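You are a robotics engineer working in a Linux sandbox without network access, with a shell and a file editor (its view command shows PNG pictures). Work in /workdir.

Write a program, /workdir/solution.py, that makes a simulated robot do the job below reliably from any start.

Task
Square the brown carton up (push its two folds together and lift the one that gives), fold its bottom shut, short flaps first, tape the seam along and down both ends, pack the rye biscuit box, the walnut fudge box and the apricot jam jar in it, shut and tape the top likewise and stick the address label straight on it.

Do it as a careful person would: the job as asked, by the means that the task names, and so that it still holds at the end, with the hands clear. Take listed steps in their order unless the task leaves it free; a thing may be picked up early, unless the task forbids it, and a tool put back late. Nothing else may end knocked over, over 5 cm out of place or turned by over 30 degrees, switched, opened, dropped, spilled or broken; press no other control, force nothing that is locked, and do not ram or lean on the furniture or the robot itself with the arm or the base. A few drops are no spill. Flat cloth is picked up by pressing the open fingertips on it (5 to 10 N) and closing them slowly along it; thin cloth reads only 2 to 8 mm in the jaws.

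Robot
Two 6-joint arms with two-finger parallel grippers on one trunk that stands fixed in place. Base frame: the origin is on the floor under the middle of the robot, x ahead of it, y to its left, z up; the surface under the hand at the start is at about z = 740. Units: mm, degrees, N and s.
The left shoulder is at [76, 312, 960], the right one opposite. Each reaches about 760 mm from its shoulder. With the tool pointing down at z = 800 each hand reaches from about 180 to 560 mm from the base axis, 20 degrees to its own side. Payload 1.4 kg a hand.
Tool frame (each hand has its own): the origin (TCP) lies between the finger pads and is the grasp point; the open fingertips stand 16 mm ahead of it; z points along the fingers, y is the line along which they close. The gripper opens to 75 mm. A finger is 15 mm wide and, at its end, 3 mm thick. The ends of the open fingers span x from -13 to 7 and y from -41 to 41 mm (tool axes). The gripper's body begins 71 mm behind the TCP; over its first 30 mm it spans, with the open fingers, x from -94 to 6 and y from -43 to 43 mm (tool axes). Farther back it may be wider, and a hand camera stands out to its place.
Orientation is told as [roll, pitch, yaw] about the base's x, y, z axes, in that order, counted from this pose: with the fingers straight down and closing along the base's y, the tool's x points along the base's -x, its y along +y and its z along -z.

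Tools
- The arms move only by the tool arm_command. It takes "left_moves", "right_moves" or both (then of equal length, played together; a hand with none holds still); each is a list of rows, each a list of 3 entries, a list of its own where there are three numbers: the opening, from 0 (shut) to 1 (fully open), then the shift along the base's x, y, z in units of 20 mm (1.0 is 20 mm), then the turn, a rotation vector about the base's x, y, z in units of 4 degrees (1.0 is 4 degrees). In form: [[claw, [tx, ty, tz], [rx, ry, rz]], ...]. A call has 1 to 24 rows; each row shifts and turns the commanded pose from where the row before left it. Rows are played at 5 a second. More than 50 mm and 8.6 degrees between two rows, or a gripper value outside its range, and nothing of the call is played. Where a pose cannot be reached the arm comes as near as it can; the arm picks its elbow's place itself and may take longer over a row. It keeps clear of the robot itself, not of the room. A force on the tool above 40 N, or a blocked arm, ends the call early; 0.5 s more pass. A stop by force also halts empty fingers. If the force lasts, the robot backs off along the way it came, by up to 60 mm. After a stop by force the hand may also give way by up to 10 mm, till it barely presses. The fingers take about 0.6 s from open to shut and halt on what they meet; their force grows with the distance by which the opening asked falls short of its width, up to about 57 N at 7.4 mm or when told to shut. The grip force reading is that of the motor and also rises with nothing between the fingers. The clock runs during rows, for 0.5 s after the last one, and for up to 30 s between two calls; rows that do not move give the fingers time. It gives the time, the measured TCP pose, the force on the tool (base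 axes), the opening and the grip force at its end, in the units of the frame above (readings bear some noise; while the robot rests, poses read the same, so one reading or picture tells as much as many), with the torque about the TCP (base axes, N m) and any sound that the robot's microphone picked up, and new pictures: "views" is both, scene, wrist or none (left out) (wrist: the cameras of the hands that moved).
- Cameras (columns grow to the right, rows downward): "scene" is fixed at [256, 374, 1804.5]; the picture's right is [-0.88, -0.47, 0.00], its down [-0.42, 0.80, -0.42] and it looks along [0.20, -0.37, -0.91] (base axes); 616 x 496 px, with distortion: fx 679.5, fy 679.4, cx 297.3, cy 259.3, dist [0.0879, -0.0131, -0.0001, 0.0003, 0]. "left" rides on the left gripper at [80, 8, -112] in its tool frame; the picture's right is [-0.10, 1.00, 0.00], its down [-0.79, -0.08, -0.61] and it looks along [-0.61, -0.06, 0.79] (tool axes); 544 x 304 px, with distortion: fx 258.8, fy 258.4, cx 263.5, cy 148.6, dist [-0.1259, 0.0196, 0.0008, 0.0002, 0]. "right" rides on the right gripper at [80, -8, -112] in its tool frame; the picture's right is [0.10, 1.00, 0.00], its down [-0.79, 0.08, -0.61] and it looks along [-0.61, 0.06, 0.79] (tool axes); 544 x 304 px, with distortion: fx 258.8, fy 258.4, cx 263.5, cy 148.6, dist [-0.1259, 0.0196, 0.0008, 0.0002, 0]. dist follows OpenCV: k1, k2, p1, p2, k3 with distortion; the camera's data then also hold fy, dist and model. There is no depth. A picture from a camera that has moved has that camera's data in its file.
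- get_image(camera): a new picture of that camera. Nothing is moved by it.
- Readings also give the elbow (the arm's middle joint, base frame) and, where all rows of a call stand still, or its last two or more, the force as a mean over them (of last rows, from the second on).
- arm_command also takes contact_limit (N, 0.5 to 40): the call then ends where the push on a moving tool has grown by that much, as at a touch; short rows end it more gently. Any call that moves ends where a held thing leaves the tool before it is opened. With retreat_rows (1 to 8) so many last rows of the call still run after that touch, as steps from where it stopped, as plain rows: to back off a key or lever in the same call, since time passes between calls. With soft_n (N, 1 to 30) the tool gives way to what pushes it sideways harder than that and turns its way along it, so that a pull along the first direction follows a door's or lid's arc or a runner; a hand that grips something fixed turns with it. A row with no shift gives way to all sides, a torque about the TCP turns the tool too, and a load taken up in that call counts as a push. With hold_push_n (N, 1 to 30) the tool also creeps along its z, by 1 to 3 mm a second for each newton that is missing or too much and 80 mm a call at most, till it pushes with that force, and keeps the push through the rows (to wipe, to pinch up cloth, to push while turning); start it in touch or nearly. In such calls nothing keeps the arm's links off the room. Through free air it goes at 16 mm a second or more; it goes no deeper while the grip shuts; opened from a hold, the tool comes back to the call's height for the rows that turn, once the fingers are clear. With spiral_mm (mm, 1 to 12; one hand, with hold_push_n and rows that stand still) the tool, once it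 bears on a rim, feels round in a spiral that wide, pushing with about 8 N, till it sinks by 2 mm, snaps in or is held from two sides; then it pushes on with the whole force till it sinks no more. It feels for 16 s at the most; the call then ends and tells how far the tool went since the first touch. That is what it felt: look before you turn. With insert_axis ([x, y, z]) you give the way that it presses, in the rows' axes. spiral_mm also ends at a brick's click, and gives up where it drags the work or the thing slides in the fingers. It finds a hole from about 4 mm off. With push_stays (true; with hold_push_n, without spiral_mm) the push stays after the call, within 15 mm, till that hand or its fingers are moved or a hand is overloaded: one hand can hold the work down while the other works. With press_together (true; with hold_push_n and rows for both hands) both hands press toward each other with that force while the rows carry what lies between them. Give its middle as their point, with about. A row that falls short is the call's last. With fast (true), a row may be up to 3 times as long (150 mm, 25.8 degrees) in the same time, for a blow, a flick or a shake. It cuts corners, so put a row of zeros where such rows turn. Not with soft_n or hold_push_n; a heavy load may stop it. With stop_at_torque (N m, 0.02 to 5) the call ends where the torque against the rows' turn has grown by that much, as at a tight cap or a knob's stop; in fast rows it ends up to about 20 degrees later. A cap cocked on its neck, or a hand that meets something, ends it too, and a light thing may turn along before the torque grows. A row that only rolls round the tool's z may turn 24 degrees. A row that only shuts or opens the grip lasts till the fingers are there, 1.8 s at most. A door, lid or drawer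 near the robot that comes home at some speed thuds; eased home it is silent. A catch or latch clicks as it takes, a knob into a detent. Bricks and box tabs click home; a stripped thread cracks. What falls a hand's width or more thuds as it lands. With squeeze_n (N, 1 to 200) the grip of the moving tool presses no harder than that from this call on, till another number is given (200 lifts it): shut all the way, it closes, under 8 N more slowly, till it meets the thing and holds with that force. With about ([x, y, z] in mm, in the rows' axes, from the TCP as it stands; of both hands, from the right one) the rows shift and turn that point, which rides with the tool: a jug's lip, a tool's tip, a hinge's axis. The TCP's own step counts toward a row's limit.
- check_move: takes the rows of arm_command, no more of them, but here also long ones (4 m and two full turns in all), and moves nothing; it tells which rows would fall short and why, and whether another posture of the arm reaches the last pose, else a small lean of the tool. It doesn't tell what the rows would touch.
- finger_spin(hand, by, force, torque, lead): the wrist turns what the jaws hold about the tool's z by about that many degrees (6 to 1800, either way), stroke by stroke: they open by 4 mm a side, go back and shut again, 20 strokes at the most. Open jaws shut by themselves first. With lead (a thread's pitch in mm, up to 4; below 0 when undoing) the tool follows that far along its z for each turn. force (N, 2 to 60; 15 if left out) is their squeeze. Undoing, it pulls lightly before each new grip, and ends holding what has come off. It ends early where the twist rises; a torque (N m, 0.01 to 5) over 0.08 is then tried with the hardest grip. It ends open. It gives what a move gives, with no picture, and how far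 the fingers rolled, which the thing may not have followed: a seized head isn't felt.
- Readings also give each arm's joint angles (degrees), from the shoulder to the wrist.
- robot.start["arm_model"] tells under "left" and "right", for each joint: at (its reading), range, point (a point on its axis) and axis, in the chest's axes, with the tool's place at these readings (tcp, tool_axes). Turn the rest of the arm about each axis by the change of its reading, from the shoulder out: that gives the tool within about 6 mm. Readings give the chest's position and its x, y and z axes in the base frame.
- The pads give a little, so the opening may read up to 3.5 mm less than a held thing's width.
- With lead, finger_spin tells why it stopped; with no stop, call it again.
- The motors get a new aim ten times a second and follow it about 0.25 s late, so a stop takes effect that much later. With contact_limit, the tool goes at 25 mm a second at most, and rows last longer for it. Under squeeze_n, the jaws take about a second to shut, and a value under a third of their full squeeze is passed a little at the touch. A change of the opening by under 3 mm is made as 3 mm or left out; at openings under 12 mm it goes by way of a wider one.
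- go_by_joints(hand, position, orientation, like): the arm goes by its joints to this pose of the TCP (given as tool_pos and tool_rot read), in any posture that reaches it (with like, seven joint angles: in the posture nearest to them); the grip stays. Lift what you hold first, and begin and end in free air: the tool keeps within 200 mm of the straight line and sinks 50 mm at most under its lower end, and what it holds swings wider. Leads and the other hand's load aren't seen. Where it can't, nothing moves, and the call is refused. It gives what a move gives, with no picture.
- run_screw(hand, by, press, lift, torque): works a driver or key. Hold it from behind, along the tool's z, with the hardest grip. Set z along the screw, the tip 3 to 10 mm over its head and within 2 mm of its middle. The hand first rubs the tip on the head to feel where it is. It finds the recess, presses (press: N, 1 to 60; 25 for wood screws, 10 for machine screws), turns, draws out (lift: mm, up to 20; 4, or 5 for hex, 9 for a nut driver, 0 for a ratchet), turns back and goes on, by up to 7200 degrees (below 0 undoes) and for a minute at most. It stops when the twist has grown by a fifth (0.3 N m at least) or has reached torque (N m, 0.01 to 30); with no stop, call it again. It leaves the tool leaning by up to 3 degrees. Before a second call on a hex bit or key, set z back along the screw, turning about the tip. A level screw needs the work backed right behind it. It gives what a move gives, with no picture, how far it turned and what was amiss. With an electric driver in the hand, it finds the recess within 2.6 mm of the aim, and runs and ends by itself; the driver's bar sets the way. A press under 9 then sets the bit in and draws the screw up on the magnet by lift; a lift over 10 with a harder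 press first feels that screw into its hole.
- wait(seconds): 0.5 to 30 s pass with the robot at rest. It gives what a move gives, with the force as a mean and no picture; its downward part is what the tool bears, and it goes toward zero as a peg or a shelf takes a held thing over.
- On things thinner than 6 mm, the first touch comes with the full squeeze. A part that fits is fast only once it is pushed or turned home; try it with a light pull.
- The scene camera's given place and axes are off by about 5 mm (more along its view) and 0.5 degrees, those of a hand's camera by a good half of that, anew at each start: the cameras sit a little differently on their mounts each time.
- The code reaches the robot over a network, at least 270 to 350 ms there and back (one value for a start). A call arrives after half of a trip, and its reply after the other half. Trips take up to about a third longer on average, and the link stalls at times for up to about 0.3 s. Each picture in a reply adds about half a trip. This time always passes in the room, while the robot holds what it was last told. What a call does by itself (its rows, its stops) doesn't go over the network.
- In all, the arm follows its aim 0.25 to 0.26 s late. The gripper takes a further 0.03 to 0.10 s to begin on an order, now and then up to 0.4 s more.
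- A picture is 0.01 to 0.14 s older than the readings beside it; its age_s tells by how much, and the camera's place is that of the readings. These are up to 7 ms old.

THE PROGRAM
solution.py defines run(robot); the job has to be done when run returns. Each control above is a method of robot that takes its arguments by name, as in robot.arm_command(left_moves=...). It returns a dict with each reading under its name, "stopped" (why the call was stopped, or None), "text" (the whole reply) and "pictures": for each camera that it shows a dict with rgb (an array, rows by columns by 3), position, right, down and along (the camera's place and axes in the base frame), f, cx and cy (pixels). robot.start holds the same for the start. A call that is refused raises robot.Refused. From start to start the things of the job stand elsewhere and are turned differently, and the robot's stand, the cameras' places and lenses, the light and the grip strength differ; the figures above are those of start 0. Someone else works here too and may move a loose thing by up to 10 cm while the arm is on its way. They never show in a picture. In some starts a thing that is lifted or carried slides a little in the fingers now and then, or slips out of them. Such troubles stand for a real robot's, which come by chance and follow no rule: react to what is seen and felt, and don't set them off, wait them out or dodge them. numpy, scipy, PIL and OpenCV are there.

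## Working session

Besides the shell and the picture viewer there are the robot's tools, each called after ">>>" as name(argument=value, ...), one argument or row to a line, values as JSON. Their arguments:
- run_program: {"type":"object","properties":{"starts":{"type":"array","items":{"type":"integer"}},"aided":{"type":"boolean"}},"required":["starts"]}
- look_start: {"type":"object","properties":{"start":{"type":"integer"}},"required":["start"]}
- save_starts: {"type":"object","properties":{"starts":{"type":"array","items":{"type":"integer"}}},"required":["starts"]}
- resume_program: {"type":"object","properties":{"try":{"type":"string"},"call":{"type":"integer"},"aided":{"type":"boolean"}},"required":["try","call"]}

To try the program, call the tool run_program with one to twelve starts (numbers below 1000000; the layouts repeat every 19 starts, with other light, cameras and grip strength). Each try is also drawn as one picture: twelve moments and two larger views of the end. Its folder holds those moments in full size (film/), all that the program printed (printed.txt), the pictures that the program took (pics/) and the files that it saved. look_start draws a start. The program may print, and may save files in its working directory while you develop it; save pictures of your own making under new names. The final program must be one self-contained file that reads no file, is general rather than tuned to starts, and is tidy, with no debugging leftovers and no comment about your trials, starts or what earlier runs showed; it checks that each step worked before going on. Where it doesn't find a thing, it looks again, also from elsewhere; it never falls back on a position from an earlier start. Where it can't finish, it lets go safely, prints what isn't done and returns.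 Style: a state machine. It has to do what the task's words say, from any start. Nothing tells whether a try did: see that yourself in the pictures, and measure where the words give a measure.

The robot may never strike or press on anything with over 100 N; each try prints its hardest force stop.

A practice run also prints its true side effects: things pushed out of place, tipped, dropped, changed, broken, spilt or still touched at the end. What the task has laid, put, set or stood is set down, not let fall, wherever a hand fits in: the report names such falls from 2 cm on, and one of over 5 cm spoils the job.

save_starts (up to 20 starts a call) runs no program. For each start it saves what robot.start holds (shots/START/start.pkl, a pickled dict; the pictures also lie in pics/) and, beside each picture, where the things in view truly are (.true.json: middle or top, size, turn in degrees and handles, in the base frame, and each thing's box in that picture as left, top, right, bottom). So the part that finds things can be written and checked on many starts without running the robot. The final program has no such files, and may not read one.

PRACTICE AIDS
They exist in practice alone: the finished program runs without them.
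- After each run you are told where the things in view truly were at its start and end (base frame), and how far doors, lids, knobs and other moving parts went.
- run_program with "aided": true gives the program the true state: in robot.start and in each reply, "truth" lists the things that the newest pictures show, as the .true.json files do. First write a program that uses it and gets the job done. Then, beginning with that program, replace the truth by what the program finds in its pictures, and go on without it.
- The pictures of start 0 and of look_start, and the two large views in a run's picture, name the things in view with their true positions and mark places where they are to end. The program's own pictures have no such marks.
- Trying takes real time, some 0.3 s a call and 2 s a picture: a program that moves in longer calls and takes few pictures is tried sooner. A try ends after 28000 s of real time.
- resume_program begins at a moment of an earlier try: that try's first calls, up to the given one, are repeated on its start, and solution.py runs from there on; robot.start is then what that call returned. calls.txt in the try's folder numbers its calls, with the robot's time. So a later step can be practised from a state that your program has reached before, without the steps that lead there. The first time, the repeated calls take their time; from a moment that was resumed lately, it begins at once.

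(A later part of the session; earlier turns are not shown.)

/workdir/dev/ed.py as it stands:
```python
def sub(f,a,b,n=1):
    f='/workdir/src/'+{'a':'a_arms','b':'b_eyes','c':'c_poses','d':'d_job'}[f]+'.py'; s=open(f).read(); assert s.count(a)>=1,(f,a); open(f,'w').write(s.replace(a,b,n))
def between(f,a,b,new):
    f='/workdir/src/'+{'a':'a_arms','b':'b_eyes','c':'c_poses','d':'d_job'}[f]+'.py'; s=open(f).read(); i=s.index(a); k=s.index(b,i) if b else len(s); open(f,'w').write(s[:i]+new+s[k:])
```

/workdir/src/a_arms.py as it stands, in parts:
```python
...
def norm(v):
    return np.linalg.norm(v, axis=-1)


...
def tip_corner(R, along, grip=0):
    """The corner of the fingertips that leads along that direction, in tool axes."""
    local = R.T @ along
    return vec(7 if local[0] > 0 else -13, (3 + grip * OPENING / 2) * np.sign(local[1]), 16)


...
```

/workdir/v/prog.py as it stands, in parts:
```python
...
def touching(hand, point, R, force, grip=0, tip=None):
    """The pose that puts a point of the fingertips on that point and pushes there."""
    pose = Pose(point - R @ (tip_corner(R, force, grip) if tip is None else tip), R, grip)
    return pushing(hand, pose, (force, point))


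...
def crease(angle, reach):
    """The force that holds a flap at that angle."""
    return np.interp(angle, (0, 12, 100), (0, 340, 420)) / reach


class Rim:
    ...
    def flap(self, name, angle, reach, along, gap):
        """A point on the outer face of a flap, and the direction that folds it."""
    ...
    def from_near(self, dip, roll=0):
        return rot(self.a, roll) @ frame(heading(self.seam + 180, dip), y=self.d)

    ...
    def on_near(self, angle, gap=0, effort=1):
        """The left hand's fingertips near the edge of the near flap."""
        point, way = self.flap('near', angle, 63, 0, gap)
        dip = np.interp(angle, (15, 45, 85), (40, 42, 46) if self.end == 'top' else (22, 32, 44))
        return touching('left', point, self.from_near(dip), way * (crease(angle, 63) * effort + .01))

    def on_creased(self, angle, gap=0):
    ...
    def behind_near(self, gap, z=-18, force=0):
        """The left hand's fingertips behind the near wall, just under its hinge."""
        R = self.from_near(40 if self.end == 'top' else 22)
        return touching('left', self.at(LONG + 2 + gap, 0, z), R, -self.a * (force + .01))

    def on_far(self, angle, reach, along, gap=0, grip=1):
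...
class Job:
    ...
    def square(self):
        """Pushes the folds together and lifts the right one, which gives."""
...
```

```bash
cd /workdir/dev; cat > e.py <<'E'
from ed import *
sub('c',"""        \"\"\"The left hand's fingertips near the edge of the near flap.\"\"\"
        point, way = self.flap('near', angle, 63, 0, gap)
        dip = np.interp(angle, (15, 45, 85), (40, 42, 46) if self.end == 'top' else (22, 32, 44))
        return touching('left', point, self.from_near(dip), way * (crease(angle, 63) * effort + .01))
""","""        \"\"\"The left hand's fingertips near the edge of the near flap; being apart, they keep the carton square.\"\"\"
        point, way = self.flap('near', angle, 63, 0, gap)
        R = self.from_near(np.interp(angle, (15, 45, 85), (40, 42, 46) if self.end == 'top' else (22, 32, 44)))
        return touching('left', point, R, way * (crease(angle, 63) * effort + .01), .8, tip_corner(R, way) * (1, 0, 1))
""")
sub('c',"""        return touching('left', self.at(LONG + 2 + gap, 0, z), R, -self.a * (force + .01))
""","""        return touching('left', self.at(LONG + 2 + gap, 0, z), R, -self.a * (force + .01), .8, vec(-13, 0, 16))
""")
E
python e.py; cat > t1.py <<'E'
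from y8 import *
rim=Rim('bottom',430,20,150,0)
R=rim.from_near(22); print(tip_corner(R,-rim.a), tip_corner(rim.from_near(40),-rim.a))
E
python t1.py; cd ../runs; grep -E "^(3[89]|[4-9][0-9]) |look" 136_start86/log.txt | head -58 | cut -c1-140
```

```text
[-13.   3.  16.] [-13.   3.  16.]
38 square t116 |l (427,175,794) e(1,1,1) F(1,0,1) g0 
39 square t121 |r (477,-213,794) e(-3,0,1) F(-3,0,2) g0 
 [42] look flat ca 0.60 true(456,53,-81) err(9,4,0) s141/194 l58/109 r104/194
43 square t124 |l (425,173,767) e(1,0,1) F(0,1,1) g0 |r (480,-214,769) e(-3,1,0) F(-2,0,2) g0 
44 square t127 |l (425,173,758) e(0,0,0) F(0,1,2) g0 
45 square t129 |l (425,173,758) e(-1,1,2) F(-4,4,5) g0 
46 square t130 |l (426,171,763) e(1,0,0) F(2,0,-2) g0 
47 square t134 |r (480,-213,755) e(0,0,0) F(-1,0,0) g0 
48 square t135 |r (481,-212,754) e(0,-1,1) F(-3,-2,4) g0 
49 square t137 |r (481,-211,755) e(0,0,0) F(0,-2,1) g0 
50 square t139 |r (482,-210,754) e(-1,-1,1) F(-4,-5,8) g0 
51 square t140 |r (483,-209,760) e(0,0,-1) F(2,0,-2) g0 
52 square t141 |l (425,174,757) e(1,1,1) F(-2,0,2) g0 |r (483,-212,758) e(0,1,-1) F(2,0,-1) g0 
53 square t144 |l (429,158,760) e(0,5,-3) F(2,2,-1) g0 |r (476,-198,759) e(4,-6,-4) F(-1,-1,-2) g0 
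54 square t146 |l (427,159,757) e(0,0,1) F(-1,0,1) g0 |r (477,-200,760) e(-2,0,-2) F(2,0,-2) g0 
55 square t148 |l (427,161,757) e(-1,2,1) F(0,6,7) g0 |r (480,-199,762) e(0,-1,-2) F(-1,0,0) g0 
56 square t150 |l (427,160,756) e(-1,3,1) F(-4,6,9) g0 |r (477,-198,760) e(-1,0,-3) F(2,0,-1) g0 
57 square t152 |l (427,160,756) e(-2,3,0) F(-4,7,8) g0 |r (479,-199,762) e(-1,0,-3) F(3,0,-1) g0 
58 square t153 |l (429,155,757) e(-4,13,-7) F(-3,7,4) g0 |r (479,-196,764) e(9,-12,-5) F(2,-6,-1) g0 
59 square t156 |l (427,170,786) e(1,-1,-1) F(1,0,-1) g0 |r (483,-211,790) e(1,1,-4) F(0,1,-1) g0 
 [62] look flat ca 0.58 true(456,55,-81) err(8,4,0) s140/192 l56/121 r91/182
 [62] look lying c 0.55 true(456,55,-81,-,-) err(8,7,0,-,-) s112/205 l1/169 r1/136 l16/154 r3/150 s31/213
63 square t163 |l (425,174,793) e(0,-1,0) F(1,1,-1) g0 
64 square t165 |r (482,-211,792) e(0,1,-2) F(2,-2,-1) g0 
 [67] look flat ca 0.59 true(456,55,-81) err(8,5,0) s141/194 l58/119 r101/198
68 square t168 |l (424,175,769) e(0,-1,2) F(0,0,2) g0 |r (481,-212,772) e(1,0,0) F(0,0,2) g0 
69 square t170 |l (425,174,757) e(0,-1,2) F(-1,0,1) g0 |r (480,-209,759) e(0,1,0) F(2,-1,2) g0 
70 square t172 |l (428,160,759) e(0,4,-3) F(-1,1,1) g0 |r (476,-195,759) e(4,-4,-3) F(1,-2,-1) g0 
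71 square t175 |l (426,165,756) e(0,2,1) F(-4,4,7) g0 |r (479,-198,760) e(0,0,-3) F(1,0,0) g0 
72 square t176 |l (426,164,756) e(0,3,1) F(-1,8,9) g0 |r (479,-197,763) e(1,0,-2) F(1,-1,-1) g0 
73 square t178 |l (426,163,757) e(0,5,1) F(-2,9,10) g0 |r (477,-196,763) e(-1,0,-2) F(2,0,-2) g0 
74 square t180 |l (426,163,756) e(0,6,0) F(-2,7,8) g0 |r (479,-197,764) e(0,0,-2) F(0,1,0) g0 
75 square t182 |l (428,157,757) e(-3,15,-8) F(-2,10,5) g0 |r (478,-194,764) e(8,-12,-5) F(-1,-5,-1) g0 
76 square t184 |l (426,173,784) e(1,0,-3) F(-1,0,-2) g0 |r (482,-208,791) e(1,1,-3) F(0,1,-2) g0 
 [79] look flat ca 0.59 true(456,58,-81) err(8,4,0) s140/190 l56/110 r88/181
 [79] look lying c 0.58 true(456,58,-81,-,-) err(8,7,0,-,-) s110/203 l1/173 r7/134 l15/154 r1/123 s29/206
80 square t192 |l (426,176,792) e(1,-2,-1) F(2,0,-1) g0 
81 square t193 |r (479,-208,792) e(-1,1,-2) F(3,0,-2) g0 
 [84] look flat ca 0.59 true(456,58,-81) err(8,5,0) s141/193 l59/118 r106/203
85 square t197 |l (424,179,769) e(0,-2,1) F(0,0,2) g0 |r (480,-208,773) e(0,1,1) F(-1,0,2) g0 
86 square t198 |l (425,179,758) e(1,-1,1) F(-1,0,2) g0 |r (480,-208,759) e(0,0,1) F(0,-1,2) g0 
87 square t201 |l (428,163,758) e(0,4,-4) F(1,3,0) g0 |r (476,-192,758) e(4,-5,-3) F(2,-4,-2) g0 
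88 square t203 |l (428,164,757) e(1,-1,0) F(-2,0,2) g0 |r (477,-194,758) e(0,0,-3) F(1,0,0) g0 
89 square t205 |l (427,165,757) e(1,0,-1) F(-3,3,5) g0 |r (477,-193,761) e(0,1,-2) F(3,-1,-1) g0 
90 square t207 |l (428,164,758) e(2,0,-1) F(-2,0,0) g0 |r (478,-194,762) e(1,0,-2) F(2,-1,-3) g0 
91 square t209 |l (428,161,758) e(-1,11,-8) F(-3,6,0) g0 |r (477,-190,763) e(8,-11,-5) F(0,-5,0) g0 
92 square t211 |l (428,178,785) e(2,1,-3) F(0,0,-2) g0 |r (481,-206,791) e(2,0,-3) F(0,0,-2) g0 
 [95] look flat ca 0.60 true(455,61,-81) err(8,4,0) s142/192 l57/111 r92/191
 [95] look lying c 0.57 true(455,61,-81,-,-) err(8,7,0,-,-) s111/206 l1/166 r4/137 l15/157 r2/130 s31/205
96 square t219 |l (426,182,792) e(2,1,-1) F(0,1,-2) g0 
97 square t220 |r (481,-205,791) e(1,1,-3) F(3,-1,-1) g0 
 [100] look flat ca 0.61 true(455,61,-81) err(8,5,0) s142/194 l57/111 r107/207
 [112] look flat ca 0.58 true(453,64,-80) err(9,5,0) s141/192 l60/112 r98/203
 [112] look lying c 0.57 true(453,64,-80,-,-) err(8,8,0,-,-) s111/205 l0/166 r1/140 l15/157 r4/149 s33/206
 [117] look flat ca 0.59 true(453,64,-80) err(9,5,0) s142/194 l57/114 r106/218
 [127] look flat ca 0.60 true(453,67,-81) err(8,5,1) s140/192 l56/106 r110/217
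 [127] look lying c 0.57 true(453,67,-81,-,-) err(8,7,1,-,-) s112/205 l1/178 r6/155 l16/149 r9/151 s26/205
 [132] look flat ca 0.59 true(453,67,-81) err(8,6,1) s142/194 l59/110 r108/204
```

```bash
cd /workdir/dev; cat > sq2.py <<'E'
import re,sys,glob,numpy as np
for f in sorted(sum((glob.glob(f'/workdir/runs/{r}_*/log.txt') for r in sys.argv[1:]),[])):
    out=[];cur=[];prev=None
    for l in open(f):
        if ' square ' in l and l.count('|')==2:
            v=[np.array(eval(x)) for x in re.findall(r'\(([-\d,]+)\)',l.split('##')[0])]
            u=v[3]-v[0]; u[2]=0; n=np.linalg.norm(u); u=u/n
            cur.append((n,-v[1]@u,v[4]@u,v[0][2]-740,v[3][2]-740,v[2][2],v[5][2]))
        elif 'look flat' in l and cur:
            k=[i for i,c in enumerate(cur) if i>2 and c[1]+c[2]>14]
            out.append(' '.join('%.0f(%.0f,%.0f|%.0f,%.0f)'%c[:5] for c in [cur[2]]+cur[k[0]-1:k[0]+4] if c[3]<25) + (' OK' if 'NO' in l or max(c[4] for c in cur)>60 else '') if k else 'none %.0f'%cur[-2][0]); cur=[]
    print(f.split('/')[-2][4:],'\n     '.join(out[:5]))
E
python sq2.py 136
```

```text
start86 359(5,6|20,19) 363(3,-0|16,22) 355(13,13|17,24)
     358(4,4|19,19) 364(6,0|16,24) 355(15,13|17,24)
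     358(4,5|18,18) 361(-0,0|18,22) 354(11,12|18,23)
     359(5,5|19,19) 359(1,-1|16,20) 355(12,12|17,21)
     360(5,5|19,18) 360(-0,-2|17,23) 355(11,11|19,25)
start87 363(10,9|18,18) 366(3,0|17,20) 360(16,16|17,20) 356(43,39|18,22) 349(61,57|17,37) 347(73,66|18,38) OK
start88 363(9,9|16,18) 367(1,1|15,21) 361(14,14|16,22) 354(35,37|16,24) 347(50,54|17,43) 343(60,63|17,45) OK
start89 364(10,7|16,21) 368(0,1|16,23) 362(14,12|16,24) 357(38,30|16,27) 350(55,43|17,44) 348(65,51|17,46) OK
start90 363(7,9|19,16) 367(0,0|15,20) 362(11,13|16,22) 356(28,35|17,23) 350(41,52|18,37) 348(48,62|18,38) OK
     363(6,8|18,17) 366(0,-1|15,21) 361(10,13|15,22) 356(29,35|16,25) 350(42,52|16,41) 347(50,61|16,42) OK
start91 362(11,8|17,18) 366(2,-0|17,20) 359(17,15|17,20) 352(44,39|17,22) 345(63,57|17,37) 343(75,68|17,38) OK
start92 364(7,8|17,19) 370(1,0|15,21) 363(14,12|16,22) 358(35,32|16,24) 352(49,47|16,38) 349(59,56|16,38) OK
     362(6,5|17,20) 367(0,1|15,21) 360(13,11|15,23) 355(33,30|16,26) 349(48,43|16,41) 346(57,50|16,42) OK
start93 365(10,6|15,19) 367(1,-0|15,20) 362(15,11|15,21) 356(35,33|16,22) 351(51,50|16,36) 348(60,59|16,37) OK
start94 366(8,9|17,20) 367(0,1|16,22) 364(12,15|18,21) 358(32,36|17,23) 288(33,1|24,79) OK
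     365(10,10|21,19) 366(1,1|20,23) 364(12,12|20,23) 357(32,32|21,26) OK
start95 363(7,9|17,17) 366(-1,2|15,20) 361(12,14|16,20) 354(33,35|17,22) 348(49,52|17,38) 344(57,60|18,40) OK
start96 366(10,9|15,19) 369(1,2|16,20) 364(13,15|16,20) OK
     none 342
     367(9,11|17,20) 370(0,1|17,20) 365(12,15|17,21) 360(31,38|17,23) 354(46,56|18,39) 351(54,66|18,40) OK
start98 363(5,6|18,18) 367(3,0|15,20) 360(15,10|15,20) 355(37,29|16,21) 349(53,43|17,37) 347(62,51|17,37) OK
```

```bash
cd /workdir/runs; grep -E "^(5[2-9]|[6-9][0-9]|1[0-4][0-9]) |look" 136_start94/log.txt | grep -v lying | head -64 | cut -c1-130
```

```text
 [43] look flat ca 0.65 true(353,165,-87) err(-3,-1,0) s165/222 l84/111 r79/178
52 square t150 |l (324,272,757) e(1,8,-6) F(0,2,0) g0 |r (337,-94,760) e(1,-9,-7) F(1,-4,-3) g0 
53 square t153 |l (324,277,756) e(-1,2,-1) F(2,4,4) g0 |r (339,-94,763) e(2,0,0) F(-1,-2,-1) g0 
54 square t155 |l (325,276,756) e(-1,4,-2) F(0,6,6) g0 |r (336,-95,761) e(0,0,-1) F(-1,-1,2) g0 
55 square t157 |l (328,271,756) e(2,1,-2) F(0,1,2) g0 |r (338,-96,763) e(1,-1,0) F(0,0,-4) g0 
56 square t159 |l (323,272,756) e(-1,0,-2) F(1,1,-1) g0 |r (337,-95,762) e(1,-1,0) F(0,-1,1) g0 
57 square t160 |l (326,270,758) e(3,12,-8) F(-2,5,1) g0 |r (337,-94,761) e(2,-15,-9) F(0,-6,0) g0 
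58 square t162 |l (326,267,757) e(7,32,-21) F(-1,20,4) g0 |r (336,-91,763) e(4,-36,-26) F(2,-16,-3) g0 
59 square t164 |l (302,251,764) e(-15,32,-25) F(-6,15,2) g0 |r (328,-36,819) e(1,-1,-1) F(2,1,-1) g0 
60 square t166 |l (304,230,777) e(-11,21,-20) F(-6,11,1) g0 |r (324,-25,828) e(1,-1,-1) F(-2,-1,-1) g0 
61 square t169 |l (302,246,803) e(-1,0,-4) F(1,0,-2) g0 |r (328,-42,859) e(3,-1,1) F(0,0,-2) g0 
 [64] look flat ca 0.68 true(315,123,-78) err(1,-1,-1) s131/193 l76/112 r34/72 l48/113 r41/76 s21/200
65 make_room t188 |l (287,137,794) e(-2,0,-2) F(3,-2,-2) g0 
66 make_room t191 |r (337,-27,800) e(1,0,1) F(-3,-3,0) g0 
70 make_room t196 |l (289,138,765) e(2,-10,4) F(1,0,15) g0 |r (334,-28,770) e(10,13,12) F(-3,-4,23) g0 
71 make_room t199 |l (305,127,766) e(-52,24,5) F(-9,7,15) g0 |r (332,-58,768) e(23,42,14) F(0,8,10) g0 
72 make_room t200 |l (316,119,767) e(-53,24,7) F(-9,6,16) g0 |r (332,-66,768) e(22,42,13) F(1,8,10) g0 
73 make_room t204 |l (330,107,852) e(0,1,-4) F(0,0,-2) g0 |r (331,-66,859) e(-1,0,0) F(0,0,-2) g0 
 [76] look flat ca 0.77 true(316,122,-78) err(1,-4,-1) s84/120 l68/72 r43/65 l69/75 r52/65 s74/118
77 make_room t215 |l (266,129,797) e(0,0,-1) F(1,0,0) g0 
78 make_room t217 |r (296,-39,799) e(1,0,1) F(0,0,1) g0 
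82 make_room t222 |l (266,130,766) e(-5,-8,6) F(-1,0,12) g0 |r (294,-41,771) e(0,6,11) F(3,-2,22) g0 
83 make_room t226 |l (299,120,768) e(-43,10,11) F(-8,5,11) g0 |r (294,-48,769) e(8,36,12) F(1,8,12) g0 
84 make_room t227 |l (306,118,767) e(-44,10,11) F(-8,4,12) g0 |r (295,-57,770) e(8,38,12) F(-1,8,12) g0 
85 make_room t231 |l (306,113,854) e(-1,0,-4) F(0,0,-2) g0 |r (313,-60,857) e(-1,0,0) F(2,0,-2) g0 
 [88] look flat ca 0.73 true(314,120,-75) err(1,-4,-1) s24/118 l10/99 r7/78 l11/125 r1/70 s11/139
89 make_room t246 |l (263,126,796) e(0,1,-2) F(3,0,-2) g0 
90 make_room t248 |r (317,-38,800) e(-1,0,1) F(-4,-2,0) g0 
94 make_room t253 |l (264,126,766) e(-5,-7,5) F(0,0,11) g0 |r (317,-39,770) e(1,9,10) F(0,-2,25) g0 
95 make_room t256 |l (300,114,767) e(-39,10,9) F(-7,4,10) g0 |r (315,-52,769) e(16,41,13) F(1,6,11) g0 
96 make_room t258 |l (302,114,766) e(-41,10,11) F(-9,4,16) g0 |r (314,-64,769) e(17,40,11) F(1,9,9) g0 
97 make_room t261 |l (304,107,856) e(0,-1,-2) F(0,0,-1) g0 |r (312,-64,857) e(-1,-1,-1) F(0,0,-2) g0 
 [100] look flat ca 0.75 true(315,119,-76) err(1,-3,-1) s26/121 l14/97 r17/74 l67/95 r46/69 s86/122
101 make_room t276 |l (317,136,794) e(-1,-1,-2) F(2,-1,-1) g0 
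102 make_room t278 |r (364,-28,799) e(-1,-1,0) F(1,0,0) g0 
106 make_room t284 |l (319,140,765) e(3,-8,4) F(0,1,12) g0 |r (364,-27,767) e(19,18,19) F(-6,-5,19) g0 
107 make_room t287 |l (341,125,766) e(-47,18,5) F(-10,8,14) g0 |r (360,-62,766) e(26,39,22) F(2,6,7) g0 
108 make_room t288 |l (345,122,766) e(-56,25,7) F(-11,9,18) g0 |r (360,-65,765) e(24,38,21) F(-1,6,10) g0 
109 make_room t292 |l (379,107,852) e(0,2,-4) F(1,0,0) g0 |r (361,-65,857) e(0,0,-1) F(0,1,-2) g0 
 [112] look flat ca 0.78 true(319,120,-77) err(0,-1,0) s87/127 l62/78 r58/69 l62/77 r59/68 s76/126
113 make_room t304 |l (268,131,795) e(0,3,-3) F(1,-1,-1) g0 
114 make_room t307 |r (320,-36,801) e(1,-1,2) F(-3,-2,1) g0 
118 make_room t312 |l (268,129,767) e(-5,-5,5) F(0,-1,10) g0 |r (317,-37,770) e(3,8,11) F(0,-1,23) g0 
119 make_room t315 |l (302,113,767) e(-36,12,8) F(-7,4,11) g0 |r (314,-54,769) e(18,40,13) F(2,8,10) g0 
120 make_room t316 |l (304,113,767) e(-36,11,10) F(-8,4,14) g0 |r (314,-65,769) e(18,39,12) F(0,7,11) g0 
121 make_room t320 |l (303,109,856) e(-1,0,-2) F(0,0,-2) g0 |r (311,-64,858) e(-1,-1,0) F(0,0,-2) g0 
 [124] look flat ca 0.75 true(319,120,-77) err(1,-4,0) s83/122 l82/97 r45/70 l78/98 r48/69 s70/122
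125 square t330 |l (251,223,795) e(2,0,-2) F(0,0,1) g0 
126 square t333 |r (339,-158,795) e(0,-2,1) F(-1,0,1) g0 
 [129] look flat ca 0.66 true(319,120,-77) err(-1,-1,0) s137/205 l91/125 r102/181
130 square t337 |l (245,226,772) e(0,1,0) F(-1,0,1) g0 |r (336,-153,770) e(-3,-1,1) F(-2,-1,2) g0 
131 square t338 |l (246,226,761) e(-1,2,-1) F(-1,0,0) g0 |r (339,-153,759) e(-2,-1,1) F(-1,0,2) g0 
132 square t341 |l (250,212,761) e(-5,9,-5) F(-1,3,-1) g0 |r (337,-142,759) e(5,-9,-3) F(0,-3,-2) g0 
133 square t343 |l (249,212,760) e(-2,1,-1) F(0,1,0) g0 |r (337,-143,763) e(-1,-1,1) F(0,0,-2) g0 
134 square t345 |l (249,211,760) e(-8,10,-6) F(0,6,-1) g0 |r (336,-142,763) e(6,-11,-4) F(1,-6,1) g0 
135 square t347 |l (250,208,761) e(-19,28,-15) F(-3,17,-2) g0 |r (336,-139,766) e(19,-28,-14) F(4,-15,-1) g0 
136 square t349 |l (249,189,773) e(-28,23,-12) F(-5,13,-2) g0 |r (306,-98,804) e(0,-3,-1) F(0,0,-2) g0 
137 square t350 |l (255,178,778) e(-27,20,-14) F(-7,12,-3) g0 |r (299,-90,810) e(0,-3,-1) F(-1,-1,2) g0 
138 square t353 |l (250,194,804) e(-1,1,-4) F(0,0,-3) g0 |r (303,-108,839) e(0,-2,-1) F(0,1,-2) g0 
 [141] look flat ca 0.64 true(294,81,-69) err(1,-4,0) s118/208 l69/113 r54/106 l75/112 r70/104 s117/214
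143 recover t363 |l (250,193,803) e(0,0,-1) F(0,0,2) g15 
144 recover t365 |l (255,224,833) e(-1,-1,-2) F(0,1,-1) g15 
145 recover t367 |l (256,225,903) e(0,-1,-2) F(-1,0,-1) g15 
146 recover t368 |r (305,-109,840) e(1,-2,1) F(-1,0,0) g15 
```

```bash
cd /workdir/dev; cat film.py; python vw.py 136_start94:64,76; ls ../runs/136_start94/film
```

```text
import sys,glob
from PIL import Image
ims=[]
for a in sys.argv[1:]:
    r,ks=a.split(':')
    for k in ks.split(','):
        ims.append(Image.open(sorted(glob.glob(f'/workdir/runs/{r}/film/*'))[int(k)]).crop((70,0,570,400)))
c=min(len(ims),3); o=Image.new('RGB',(500*c,400*-(-len(ims)//c)))
for i,m in enumerate(ims): o.paste(m,(500*(i%c),400*(i//c)))
o.save('/workdir/v/a.png')
00_0s.png
01_36s.png
02_68s.png
03_115s.png
04_155s.png
05_191s.png
06_231s.png
07_276s.png
08_353s.png
09_442s.png
10_478s.png
11_509s.png
```

View /workdir/v/a.png

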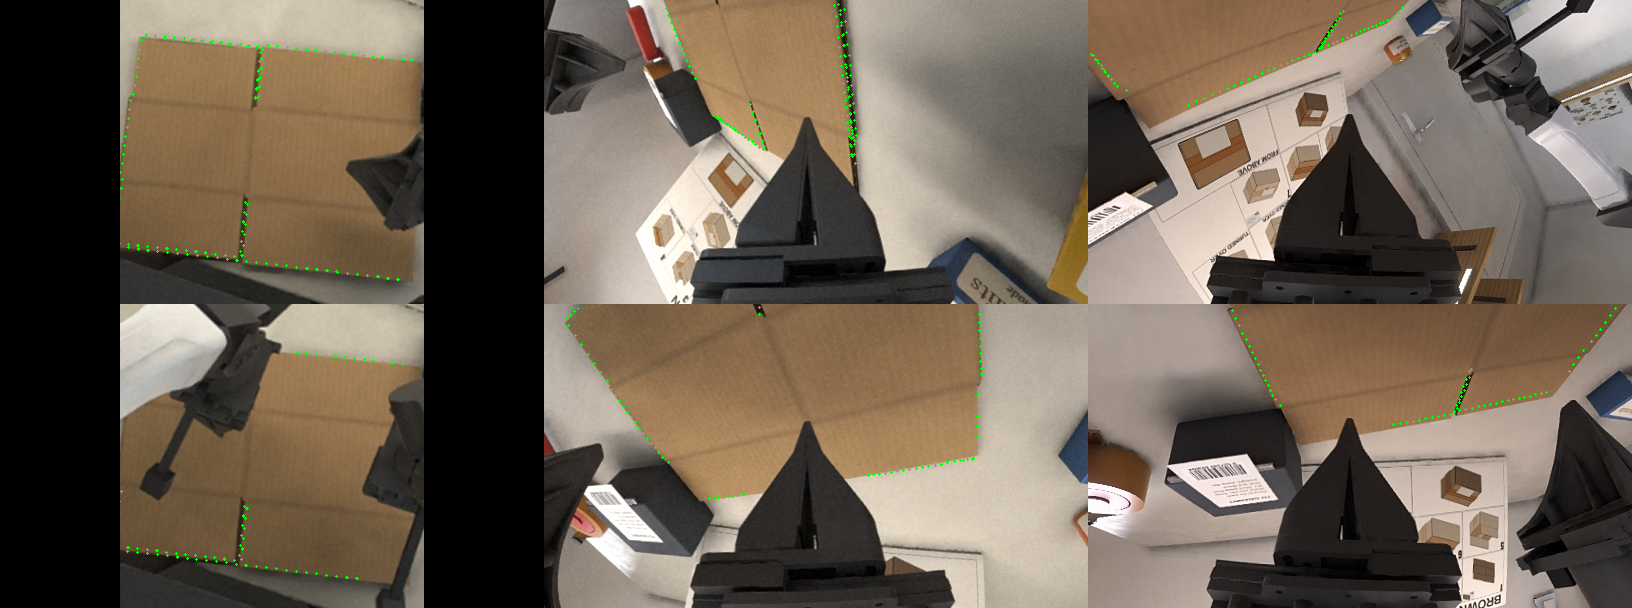

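```bash
cd /workdir/dev; ls ../runs | sed 's/_start/ /' | awk '{a[$1]=a[$1]" "$2} END{for(k in a) if(k+0>=124) print k,a[k]}' | sort -n; python sq2.py 129 130 131 132 | awk '{ if ($0 ~ /^start/) {name=$1; $1=""}; print name, $0}' | sed 's/^\(start[0-9]*\) *[0-9]*([^)]*) /\1 /' | cut -c1-125
```

```text
124  7
125  7
126  7
127  7
128  7
129  38 39 40 41 42 43 44 46 47 50
130  14
131  57 58 59 61 62 63 65 66 71 73
132  76 77 78 79 80 81 82 83 84 85
133  80
134  80
135  84
136  86 87 88 89 90 91 92 93 94 95 96 98
137  86
start38 
start39 366(1,1|17,22) 361(15,17|18,23) 354(37,43|18,25) 348(53,64|19,38) 345(63,75|18,40) OK
start40 
start41 
start42 
start43 
start44 366(1,1|18,20) 362(15,14|18,21) 358(39,35|18,23) 351(56,55|17,39) 350(66,63|17,40) OK
start44 368(-0,3|17,21) 362(15,15|17,22) 356(40,37|17,24) 351(57,55|17,39) 349(67,64|17,39) OK
start44 364(0,1|19,20) 360(15,16|21,20) 355(41,38|20,22) OK
start44 367(1,2|18,21) 363(13,15|19,20) 357(33,37|18,22) OK
start46  none 331
start47 
start50 
start57 365(0,0|15,19) 360(13,13|16,22) 353(34,33|16,24) 347(49,50|17,37) 344(58,59|18,38) OK
start58 366(0,1|17,21) 361(14,16|17,22) 356(38,40|18,24) 350(55,58|19,38) 348(65,68|18,40) OK
start59 366(1,0|15,20) 362(11,12|16,20) 357(30,32|17,23) 352(45,46|17,38) 350(53,55|17,39) OK
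start61 366(-0,-0|16,22) 360(13,15|16,23) 355(38,39|18,25) 349(54,58|17,39) 346(64,68|17,40) OK
start62 
start63 365(1,2|16,20) 360(16,15|17,21) 354(38,37|17,23) 348(55,54|17,37) 347(65,64|17,38) OK
start65 367(2,0|15,22) 362(14,14|16,22) 358(34,36|16,25) 353(47,53|17,39) 349(55,62|17,41) OK
start66 366(5,0|15,20) 359(16,16|16,22) 352(39,42|16,24) 347(55,62|16,40) 342(64,71|17,43) OK
start71 
start73 367(2,-0|16,20) 361(14,11|15,20) 356(36,30|16,22) 350(52,45|16,37) 348(61,53|16,37) OK
start76 366(1,1|15,20) 360(13,14|16,21) 354(34,35|17,22) 348(50,51|17,36) 344(58,59|18,38) OK
start77 363(2,-0|18,21) 359(15,16|19,22) 354(39,41|19,24) OK
start77 365(2,-2|17,23) 360(17,14|18,23) 353(42,42|17,25) 346(58,62|18,40) 344(69,73|17,41) OK
start78 364(4,1|15,20) 361(14,14|16,20) 356(33,33|17,22) 351(46,49|17,37) 348(54,57|17,38) OK
start79 371(2,2|15,20) 362(15,11|16,21) 355(35,29|16,23) 350(52,45|17,36) 348(61,52|17,36) OK
start80 369(7,-1|15,22) 360(22,18|15,22) 353(45,47|15,24) 347(61,71|15,38) 345(71,83|15,39)
start80 365(6,2|15,23) 360(22,20|16,24) 354(44,50|16,27) 348(60,73|16,42) 345(71,84|16,43) OK
start81 368(1,0|16,21) 361(14,14|16,22) 354(35,38|17,24) 348(52,56|17,42) 344(60,66|18,42) OK
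start82 367(3,0|15,20) 360(18,13|16,20) 355(39,35|16,22) 349(56,53|16,37) 347(65,63|16,38) OK
start82 364(2,0|15,22) 360(17,13|15,22) 355(38,35|16,24) 350(55,52|16,38) 346(64,62|16,40) OK
start83 368(0,1|15,20) 363(11,12|17,20) 359(29,32|18,22) 354(43,47|18,37) 352(51,55|18,38) OK
start84 366(0,2|15,22) 363(12,16|16,22) 358(31,37|16,25) 352(45,54|16,39) 350(53,63|17,40) OK
start85 364(2,-0|16,22) 360(17,15|15,22) 353(40,40|16,25) 347(56,59|16,41) 343(66,70|16,43) OK
```

```bash
cd /workdir/runs; grep -E "^(28[5-9]|29[0-9]|30[0-9]|31[0-9]|49[89]|50[0-9]|51[0-9]) |^ \[(28[5-9]|29|30|31|49[89]|50|51)" 136_start88/log.txt | cut -c1-130; cd ../dev; python vw.py 136_start88:500,502
```

```text
285 pick_good t706 |r (-67,-587,104) e(1,1,-3) F(2,-1,-1) g75 
286 pick_good t710 |l (134,367,57) e(1,0,-5) F(6,-2,0) g75 
 [288] look rye bis 0.47 true(524,447,-104) err(-14,5,1) l32/64 s5/15
289 pick_good t716 |l (134,440,-4) e(2,2,-4) F(0,0,1) g75 
 [291] look rye bis 0.90 true(524,447,-104) err(-13,7,1) l38/38 s5/10
292 pick_good t718 |l (132,440,-34) e(3,2,-2) F(0,0,1) g75 
293 pick_good t721 |l (131,438,-82) e(3,1,-4) F(4,-5,1) g75 
294 pick_good t723 |l (130,438,-82) e(2,1,-4) F(0,0,0) g54 
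295 pick_good t727 |l (130,437,6) e(0,0,0) F(-2,2,0) g7 
297 recover t729 |l (130,437,6) e(0,0,0) F(1,-1,0) g22 
298 recover t731 |l (122,437,50) e(-6,8,-1) F(5,-5,-2) g22 
299 recover t733 |l (144,413,107) e(1,0,1) F(-1,2,2) g22 
300 pick_good t738 |l (137,369,63) e(0,0,1) F(4,-2,-1) g75 
 [302] look rye bis 0.47 true(532,474,-103) err(-15,3,1) l32/64 s8/23
303 pick_good t744 |l (138,462,-2) e(2,-1,-2) F(-4,4,0) g75 
 [305] look rye bis 0.87 true(532,474,-103) err(-5,13,1) l41/41 s0/7 s10/11 l27/38 l41/41 s0/6
306 pick_good t746 |l (133,468,-37) e(0,0,0) F(-2,3,-1) g75 
308 recover t748 |l (135,467,-37) e(2,-1,0) F(16,-19,-4) g75 
309 recover t750 |l (140,459,-46) e(0,0,0) F(-3,5,-1) g75 
310 recover t752 |l (139,457,-52) e(0,0,0) F(1,0,0) g75 
311 pick_good t756 |l (132,374,71) e(0,0,0) F(-5,3,1) g75 
 [313] look rye bis 0.42 true(534,473,-103) err(-13,5,0) l31/66 s8/28 s10/20 l20/63 l30/66 s9/28
314 pick_good t760 |l (134,366,70) e(1,0,0) F(-6,3,1) g75 
 [316] look rye bis 0.51 true(534,473,-103) err(-13,4,0) l41/73 s11/27
318 recover t763 |l (135,366,71) e(1,0,1) F(-5,2,2) g75 
319 recover t764 |l (125,352,111) e(1,1,1) F(-5,3,1) g75 
498 take_labe t1168 |l (472,329,107) e(0,3,0) F(0,1,-2) g75 
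499 take_labe t1171 |r (-187,-175,61) e(-2,0,-1) F(5,-5,-2) g75 
 [501] look feeder 0.57 true(577,-191,-116) err(0,-6,0) r107/185 s41/70
 [501] share white [86.8]
502 take_labe t1177 |r (-106,-168,-5) e(-2,1,-1) F(0,0,2) g40 
 [503] look feeder 0.50 true(577,-191,-116) err(0,-8,0) r62/124
504 take_labe t1179 |r (-128,-173,-23) e(0,-1,-1) F(1,-1,2) g40 
505 take_labe t1181 |r (-151,-168,-32) e(0,0,-1) F(1,-2,2) g40 
506 take_labe t1183 |r (-145,-169,-26) e(1,0,-9) F(-4,1,0) g7 
507 take_labe t1187 |r (-136,-180,37) e(17,-11,-47) F(-2,-1,-19) g3 
508 lay_label t1190 |r (34,-32,74) e(-3,14,-14) F(1,2,-18) g4 
510 lay_label t1191 |r (35,-43,67) e(-4,14,-17) F(2,5,-23) g4 
 [512] look label 0.95 true(500,-8,855,-26,30) err(-10,1,4,-3,4) s39/42 l0/0
513 lay_label t1193 |r (41,-42,69) e(-2,18,-14) F(-1,-3,-21) g4 
 [515] look label 1.00 true(495,0,857,-26,31) err(-11,1,3,-3,3) s40/40 l0/0
516 lay_label t1196 |r (39,-43,67) e(-1,19,-17) F(0,-5,-22) g4 
517 lay_label t1200 |r (50,-46,27) e(-3,17,-2) F(4,-5,-10) g4 
518 lay_label t1206 |l (-41,-37,64) e(0,1,2) F(6,-1,0) g0 
519 lay_label t1207 |l (-42,-37,35) e(0,1,2) F(0,0,1) g0 Traceback (most recent call last):
  File "/workdir/dev/vw.py", line 27, in <module>
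    save(ims,2 if len(ims)<5 else 3)
    ~~~~^^^^^^^^^^^^^^^^^^^^^^^^^^^^
  File "/workdir/dev/y1.py", line 27, in save
    ims=ims+[ims[0]*0]*(-len(ims)%cols); cv2.imwrite('/workdir/v/a.png',np.vstack([np.hstack(ims[i:i+cols]) for i in range(0,len(ims),cols)])[...,::-1])
             ~~~^^^
IndexError: list index out of range
```

```bash
cd /workdir/dev; python vw.py 136_start88:302,305,503; grep -h -A1 "take_labe" ../runs/136_start{87,89,90,92,93,96,98}/log.txt | grep -E "g[0-9] " | cut -c1-100
```

```text
507 take_labe t1257 |r (-155,-200,-13) e(-2,2,2) F(0,1,1) g0 
508 take_labe t1261 |r (-156,-199,84) e(1,0,-2) F(1,1,-2) g0 
509 lay_label t1264 |r (38,-46,87) e(1,0,-1) F(-2,-3,0) g0 
456 take_labe t1082 |r (-183,-201,-14) e(-1,3,3) F(-2,2,0) g0 
457 take_labe t1085 |r (-186,-200,84) e(0,0,0) F(0,1,-2) g0 
458 lay_label t1088 |r (40,-46,88) e(3,0,0) F(-4,-3,0) g0 
531 take_labe t1219 |r (-130,-274,-13) e(3,0,0) F(-3,1,0) g0 
532 take_labe t1223 |r (-135,-271,87) e(2,-1,-1) F(1,0,0) g0 
533 lay_label t1227 |r (37,-48,88) e(0,-1,0) F(-1,-2,2) g0 
488 take_labe t1136 |r (-97,-203,-15) e(0,2,1) F(0,0,2) g0 
489 take_labe t1140 |r (-102,-201,84) e(0,1,-1) F(0,0,-2) g0 
490 lay_label t1143 |r (38,-45,86) e(1,1,-2) F(-2,-3,0) g0 
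492 take_labe t1162 |r (-118,-172,-17) e(-1,1,-1) F(-1,1,2) g0 
493 take_labe t1166 |r (-122,-169,80) e(0,0,-4) F(1,0,-3) g0 
494 lay_label t1169 |r (36,-46,87) e(-1,1,-2) F(0,0,0) g0 
552 take_labe t1269 |r (-114,-216,-9) e(1,2,2) F(-1,2,0) g0 
553 take_labe t1272 |r (-116,-213,91) e(4,1,1) F(1,0,-2) g0 
554 lay_label t1276 |r (38,-45,89) e(1,1,0) F(-3,-3,0) g0 
445 take_labe t1052 |r (-140,-249,-15) e(0,2,1) F(-2,2,0) g0 
446 take_labe t1055 |r (-143,-243,84) e(2,3,-2) F(-2,1,-1) g0 
447 lay_label t1059 |r (37,-44,86) e(0,2,-2) F(-2,-4,1) g0 
```

View /workdir/v/a.png

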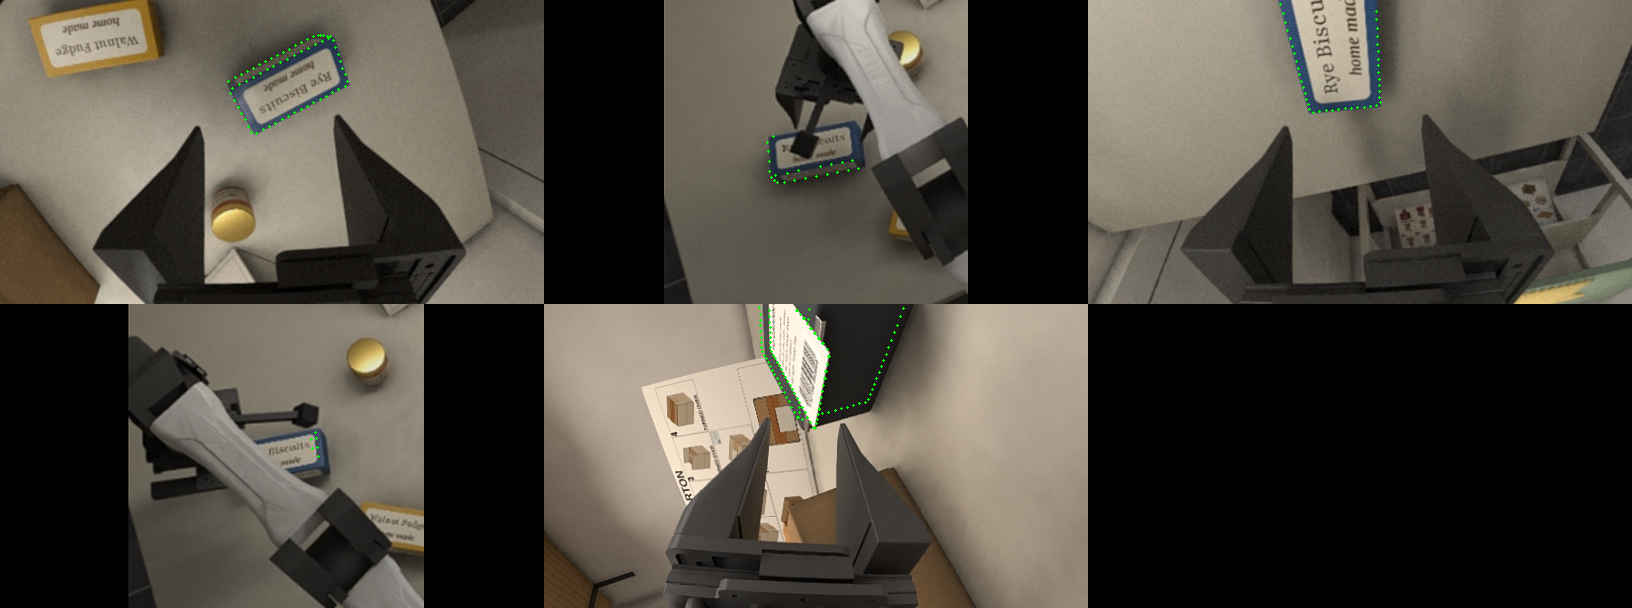

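```bash
cd /workdir/runs; grep -E "stand_up|look lying" 136_start91/log.txt | head -16 | cut -c1-150; echo; grep -E "stand_up|look lying" 136_start89/log.txt | cut -c1-150; echo; grep -E "turn_over" 136_start95/log.txt | cut -c1-150; echo;  grep -E "turn_over" 136_start89/log.txt | cut -c1-150
```

```text
 [78] look lying c 0.54 true(470,58,-120,-,-) err(-1,12,1,-,-) s153/252 l11/70 r43/67
90 stand_up t241 |r (292,-28,960) e(1,1,0) F(-1,-3,-1) g75 
 [92] look lying c 0.51 true(413,-36,-121,92,0) err(1,7,2,0,2) s52/104 r127/267
93 stand_up t245 |r (302,37,962) e(1,0,0) F(-2,-4,-1) g64 
96 stand_up t249 |r (322,24,902) e(-1,0,-2) F(0,1,-1) g64 
98 stand_up t255 |r (338,11,943) e(0,-5,10) F(-7,2,7) g7 
100 stand_up t262 |r (404,-53,1037) e(1,-5,-1) F(-4,-4,-1) g3 
101 stand_up t268 |r (475,64,977) e(5,-6,14) F(-2,-4,17) g3 
102 stand_up t270 |r (470,70,963) e(0,1,-1) F(-4,-3,-1) g45 
103 stand_up t271 |r (460,55,1013) e(-1,1,-3) F(-4,-3,-2) g45 
 [125] look lying c NO true(445,117,-29,-,-) err(-4,-102,179,-,-) s10/206 l1/149 r1/131 l9/143 r2/139 s8/210
 [125] look lying c 0.51 true(445,117,-29,-,-) err(26,-7,182,-,-) s22/122 l19/149 r15/149 l19/145 r1/146 s22/138
 [125] look lying c 0.49 true(445,117,-29,-,-) err(16,-1,182,-,-) s22/129 l26/143 r16/156 l22/122 r18/163 s28/143
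126 stand_up t360 |r (431,24,963) e(0,0,0) F(2,1,2) g75 
 [128] look lying c 0.54 true(445,117,-29,82,-) err(18,-2,182,0,-) s62/106 r81/155
 [140] look lying c NO true(445,117,-29,-,-) err(18,-2,182,-,-) s53/212 l0/127 r15/245 l0/134 r24/261 s29/213

 [67] look lying c 0.52 true(386,48,-118,-,-) err(-7,6,1,-,-) s167/301 l35/123 r48/71
80 stand_up t228 |r (287,-65,949) e(0,-1,0) F(-2,-3,-1) g75 
 [82] look lying c 0.54 true(350,-20,-118,92,0) err(-8,3,1,1,-1) s91/153 r94/196
83 stand_up t233 |r (228,44,962) e(0,-2,-1) F(0,-6,-1) g64 
86 stand_up t236 |r (250,35,903) e(-1,-2,-2) F(1,5,0) g64 
88 stand_up t247 |r (271,24,942) e(6,-5,8) F(0,0,3) g7 
90 stand_up t254 |r (402,-36,1042) e(3,3,4) F(-3,-1,-2) g2 
91 stand_up t260 |r (476,93,986) e(14,21,26) F(-1,0,14) g2 
92 stand_up t261 |r (464,75,961) e(2,4,1) F(1,1,1) g45 
93 stand_up t263 |r (454,58,1012) e(1,2,1) F(-3,-2,-2) g45 

232 turn_over t587 |l (47,134,22) e(-1,0,-6) F(-3,2,0) g5 
233 turn_over t591 |r (43,-139,14) e(0,0,-1) F(-3,0,0) g0 
237 turn_over t595 |l (48,116,-50) e(-1,0,-3) F(1,0,1) g0 |r (44,-121,-62) e(1,1,1) F(-1,-2,3) g0 
238 turn_over t599 |l (54,83,-53) e(-16,22,-18) F(0,14,1) g0 |r (39,-93,-59) e(10,-18,-18) F(0,-14,1) g0 
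239 turn_over t603 |l (53,84,30) e(-17,23,-22) F(0,12,-2) g0 |r (39,-94,24) e(8,-17,-20) F(-1,-13,-3) g0 
240 turn_over t606 |l (19,150,33) e(-14,24,-21) F(3,8,-1) g0 |r (8,-27,26) e(11,-21,-20) F(2,-14,-2) g0 
241 turn_over t609 |l (-11,150,-21) e(-15,25,-13) F(4,13,5) g0 |r (-24,-25,-35) e(8,-20,-20) F(1,-14,1) g0 
242 turn_over t612 |l (-18,190,-29) e(-3,2,-5) F(3,-2,0) g0 |r (-23,-56,-41) e(-1,1,-1) F(-2,2,0) g0 
243 turn_over t614 |l (21,186,-76) e(-2,1,-9) F(-3,2,-2) g0 |r (16,-53,-81) e(2,0,2) F(-1,0,1) g0 
244 turn_over t618 |l (26,151,-65) e(-15,25,-19) F(2,10,1) g0 |r (11,-24,-77) e(10,-21,-21) F(2,-14,1) g0 
245 turn_over t621 |l (25,151,-10) e(-15,26,-23) F(0,15,-2) g0 |r (11,-24,-21) e(9,-21,-23) F(-1,-14,-2) g0 
246 turn_over t622 |l (47,151,-10) e(-15,25,-24) F(-1,13,-1) g0 |r (33,-25,-21) e(9,-22,-24) F(-5,-9,-1) g0 
247 turn_over t626 |l (18,150,-65) e(-15,25,-15) F(4,12,3) g0 |r (4,-25,-85) e(11,-22,-24) F(3,-15,2) g0 
248 turn_over t628 |l (12,188,-72) e(-3,1,-6) F(2,-2,1) g0 |r (6,-55,-89) e(0,1,-1) F(-3,2,-2) g0 
249 turn_over t631 |l (12,203,47) e(-3,1,-9) F(1,-1,-2) g0 |r (6,-70,33) e(1,1,-1) F(0,0,-1) g0 

235 turn_over t591 |l (51,132,23) e(3,-2,-5) F(-3,2,-1) g0 
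236 turn_over t595 |r (43,-141,12) e(0,-1,-3) F(-2,0,0) g0 
240 turn_over t599 |l (49,116,-52) e(3,-2,-3) F(0,1,2) g0 |r (45,-121,-62) e(2,0,-1) F(0,-1,2) g0 
241 turn_over t602 |l (54,86,-52) e(-13,20,-17) F(1,13,1) g0 |r (39,-94,-61) e(9,-19,-21) F(1,-13,-1) g0 
242 turn_over t607 |l (53,86,31) e(-12,20,-21) F(1,13,-1) g0 |r (37,-95,21) e(6,-20,-24) F(-1,-13,-2) g0 
243 turn_over t608 |l (17,96,34) e(-13,20,-20) F(2,10,0) g0 |r (32,-85,20) e(12,-23,-31) F(-2,-11,-2) g0 
244 turn_over t612 |l (-12,90,-23) e(-13,21,-16) F(2,12,2) g0 |r (1,-89,-37) e(11,-22,-27) F(4,-15,0) g0 
245 turn_over t614 |l (-26,126,-28) e(2,0,-5) F(3,-2,0) g0 |r (13,-116,-42) e(0,0,-4) F(-1,3,-1) g0 
246 turn_over t616 |l (13,128,-73) e(3,-1,-7) F(-3,2,0) g0 |r (49,-106,-83) e(0,0,-2) F(0,0,2) g0 
247 turn_over t620 |l (22,98,-65) e(-16,21,-19) F(-4,15,0) g0 |r (43,-79,-77) e(17,-21,-28) F(2,-14,2) g0 
248 turn_over t623 |l (22,99,-10) e(-15,22,-22) F(-2,13,-2) g0 |r (42,-80,-22) e(15,-22,-30) F(2,-15,-4) g0 
249 turn_over t625 |l (44,103,-10) e(-15,22,-23) F(-4,14,-1) g0 |r (62,-76,-22) e(15,-23,-32) F(-1,-11,-1) g0 
250 turn_over t628 |l (10,103,-68) e(-20,27,-17) F(3,17,5) g0 |r (40,-72,-69) e(22,-13,-14) F(5,-20,9) g0 
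251 turn_over t631 |l (3,131,-71) e(2,0,-3) F(2,-2,2) g0 |r (43,-108,-88) e(0,3,-4) F(-1,2,-1) g0 
252 turn_over t633 |l (1,146,46) e(3,0,-8) F(-1,0,-1) g0 |r (47,-124,32) e(1,1,-5) F(0,1,-2) g0 
```

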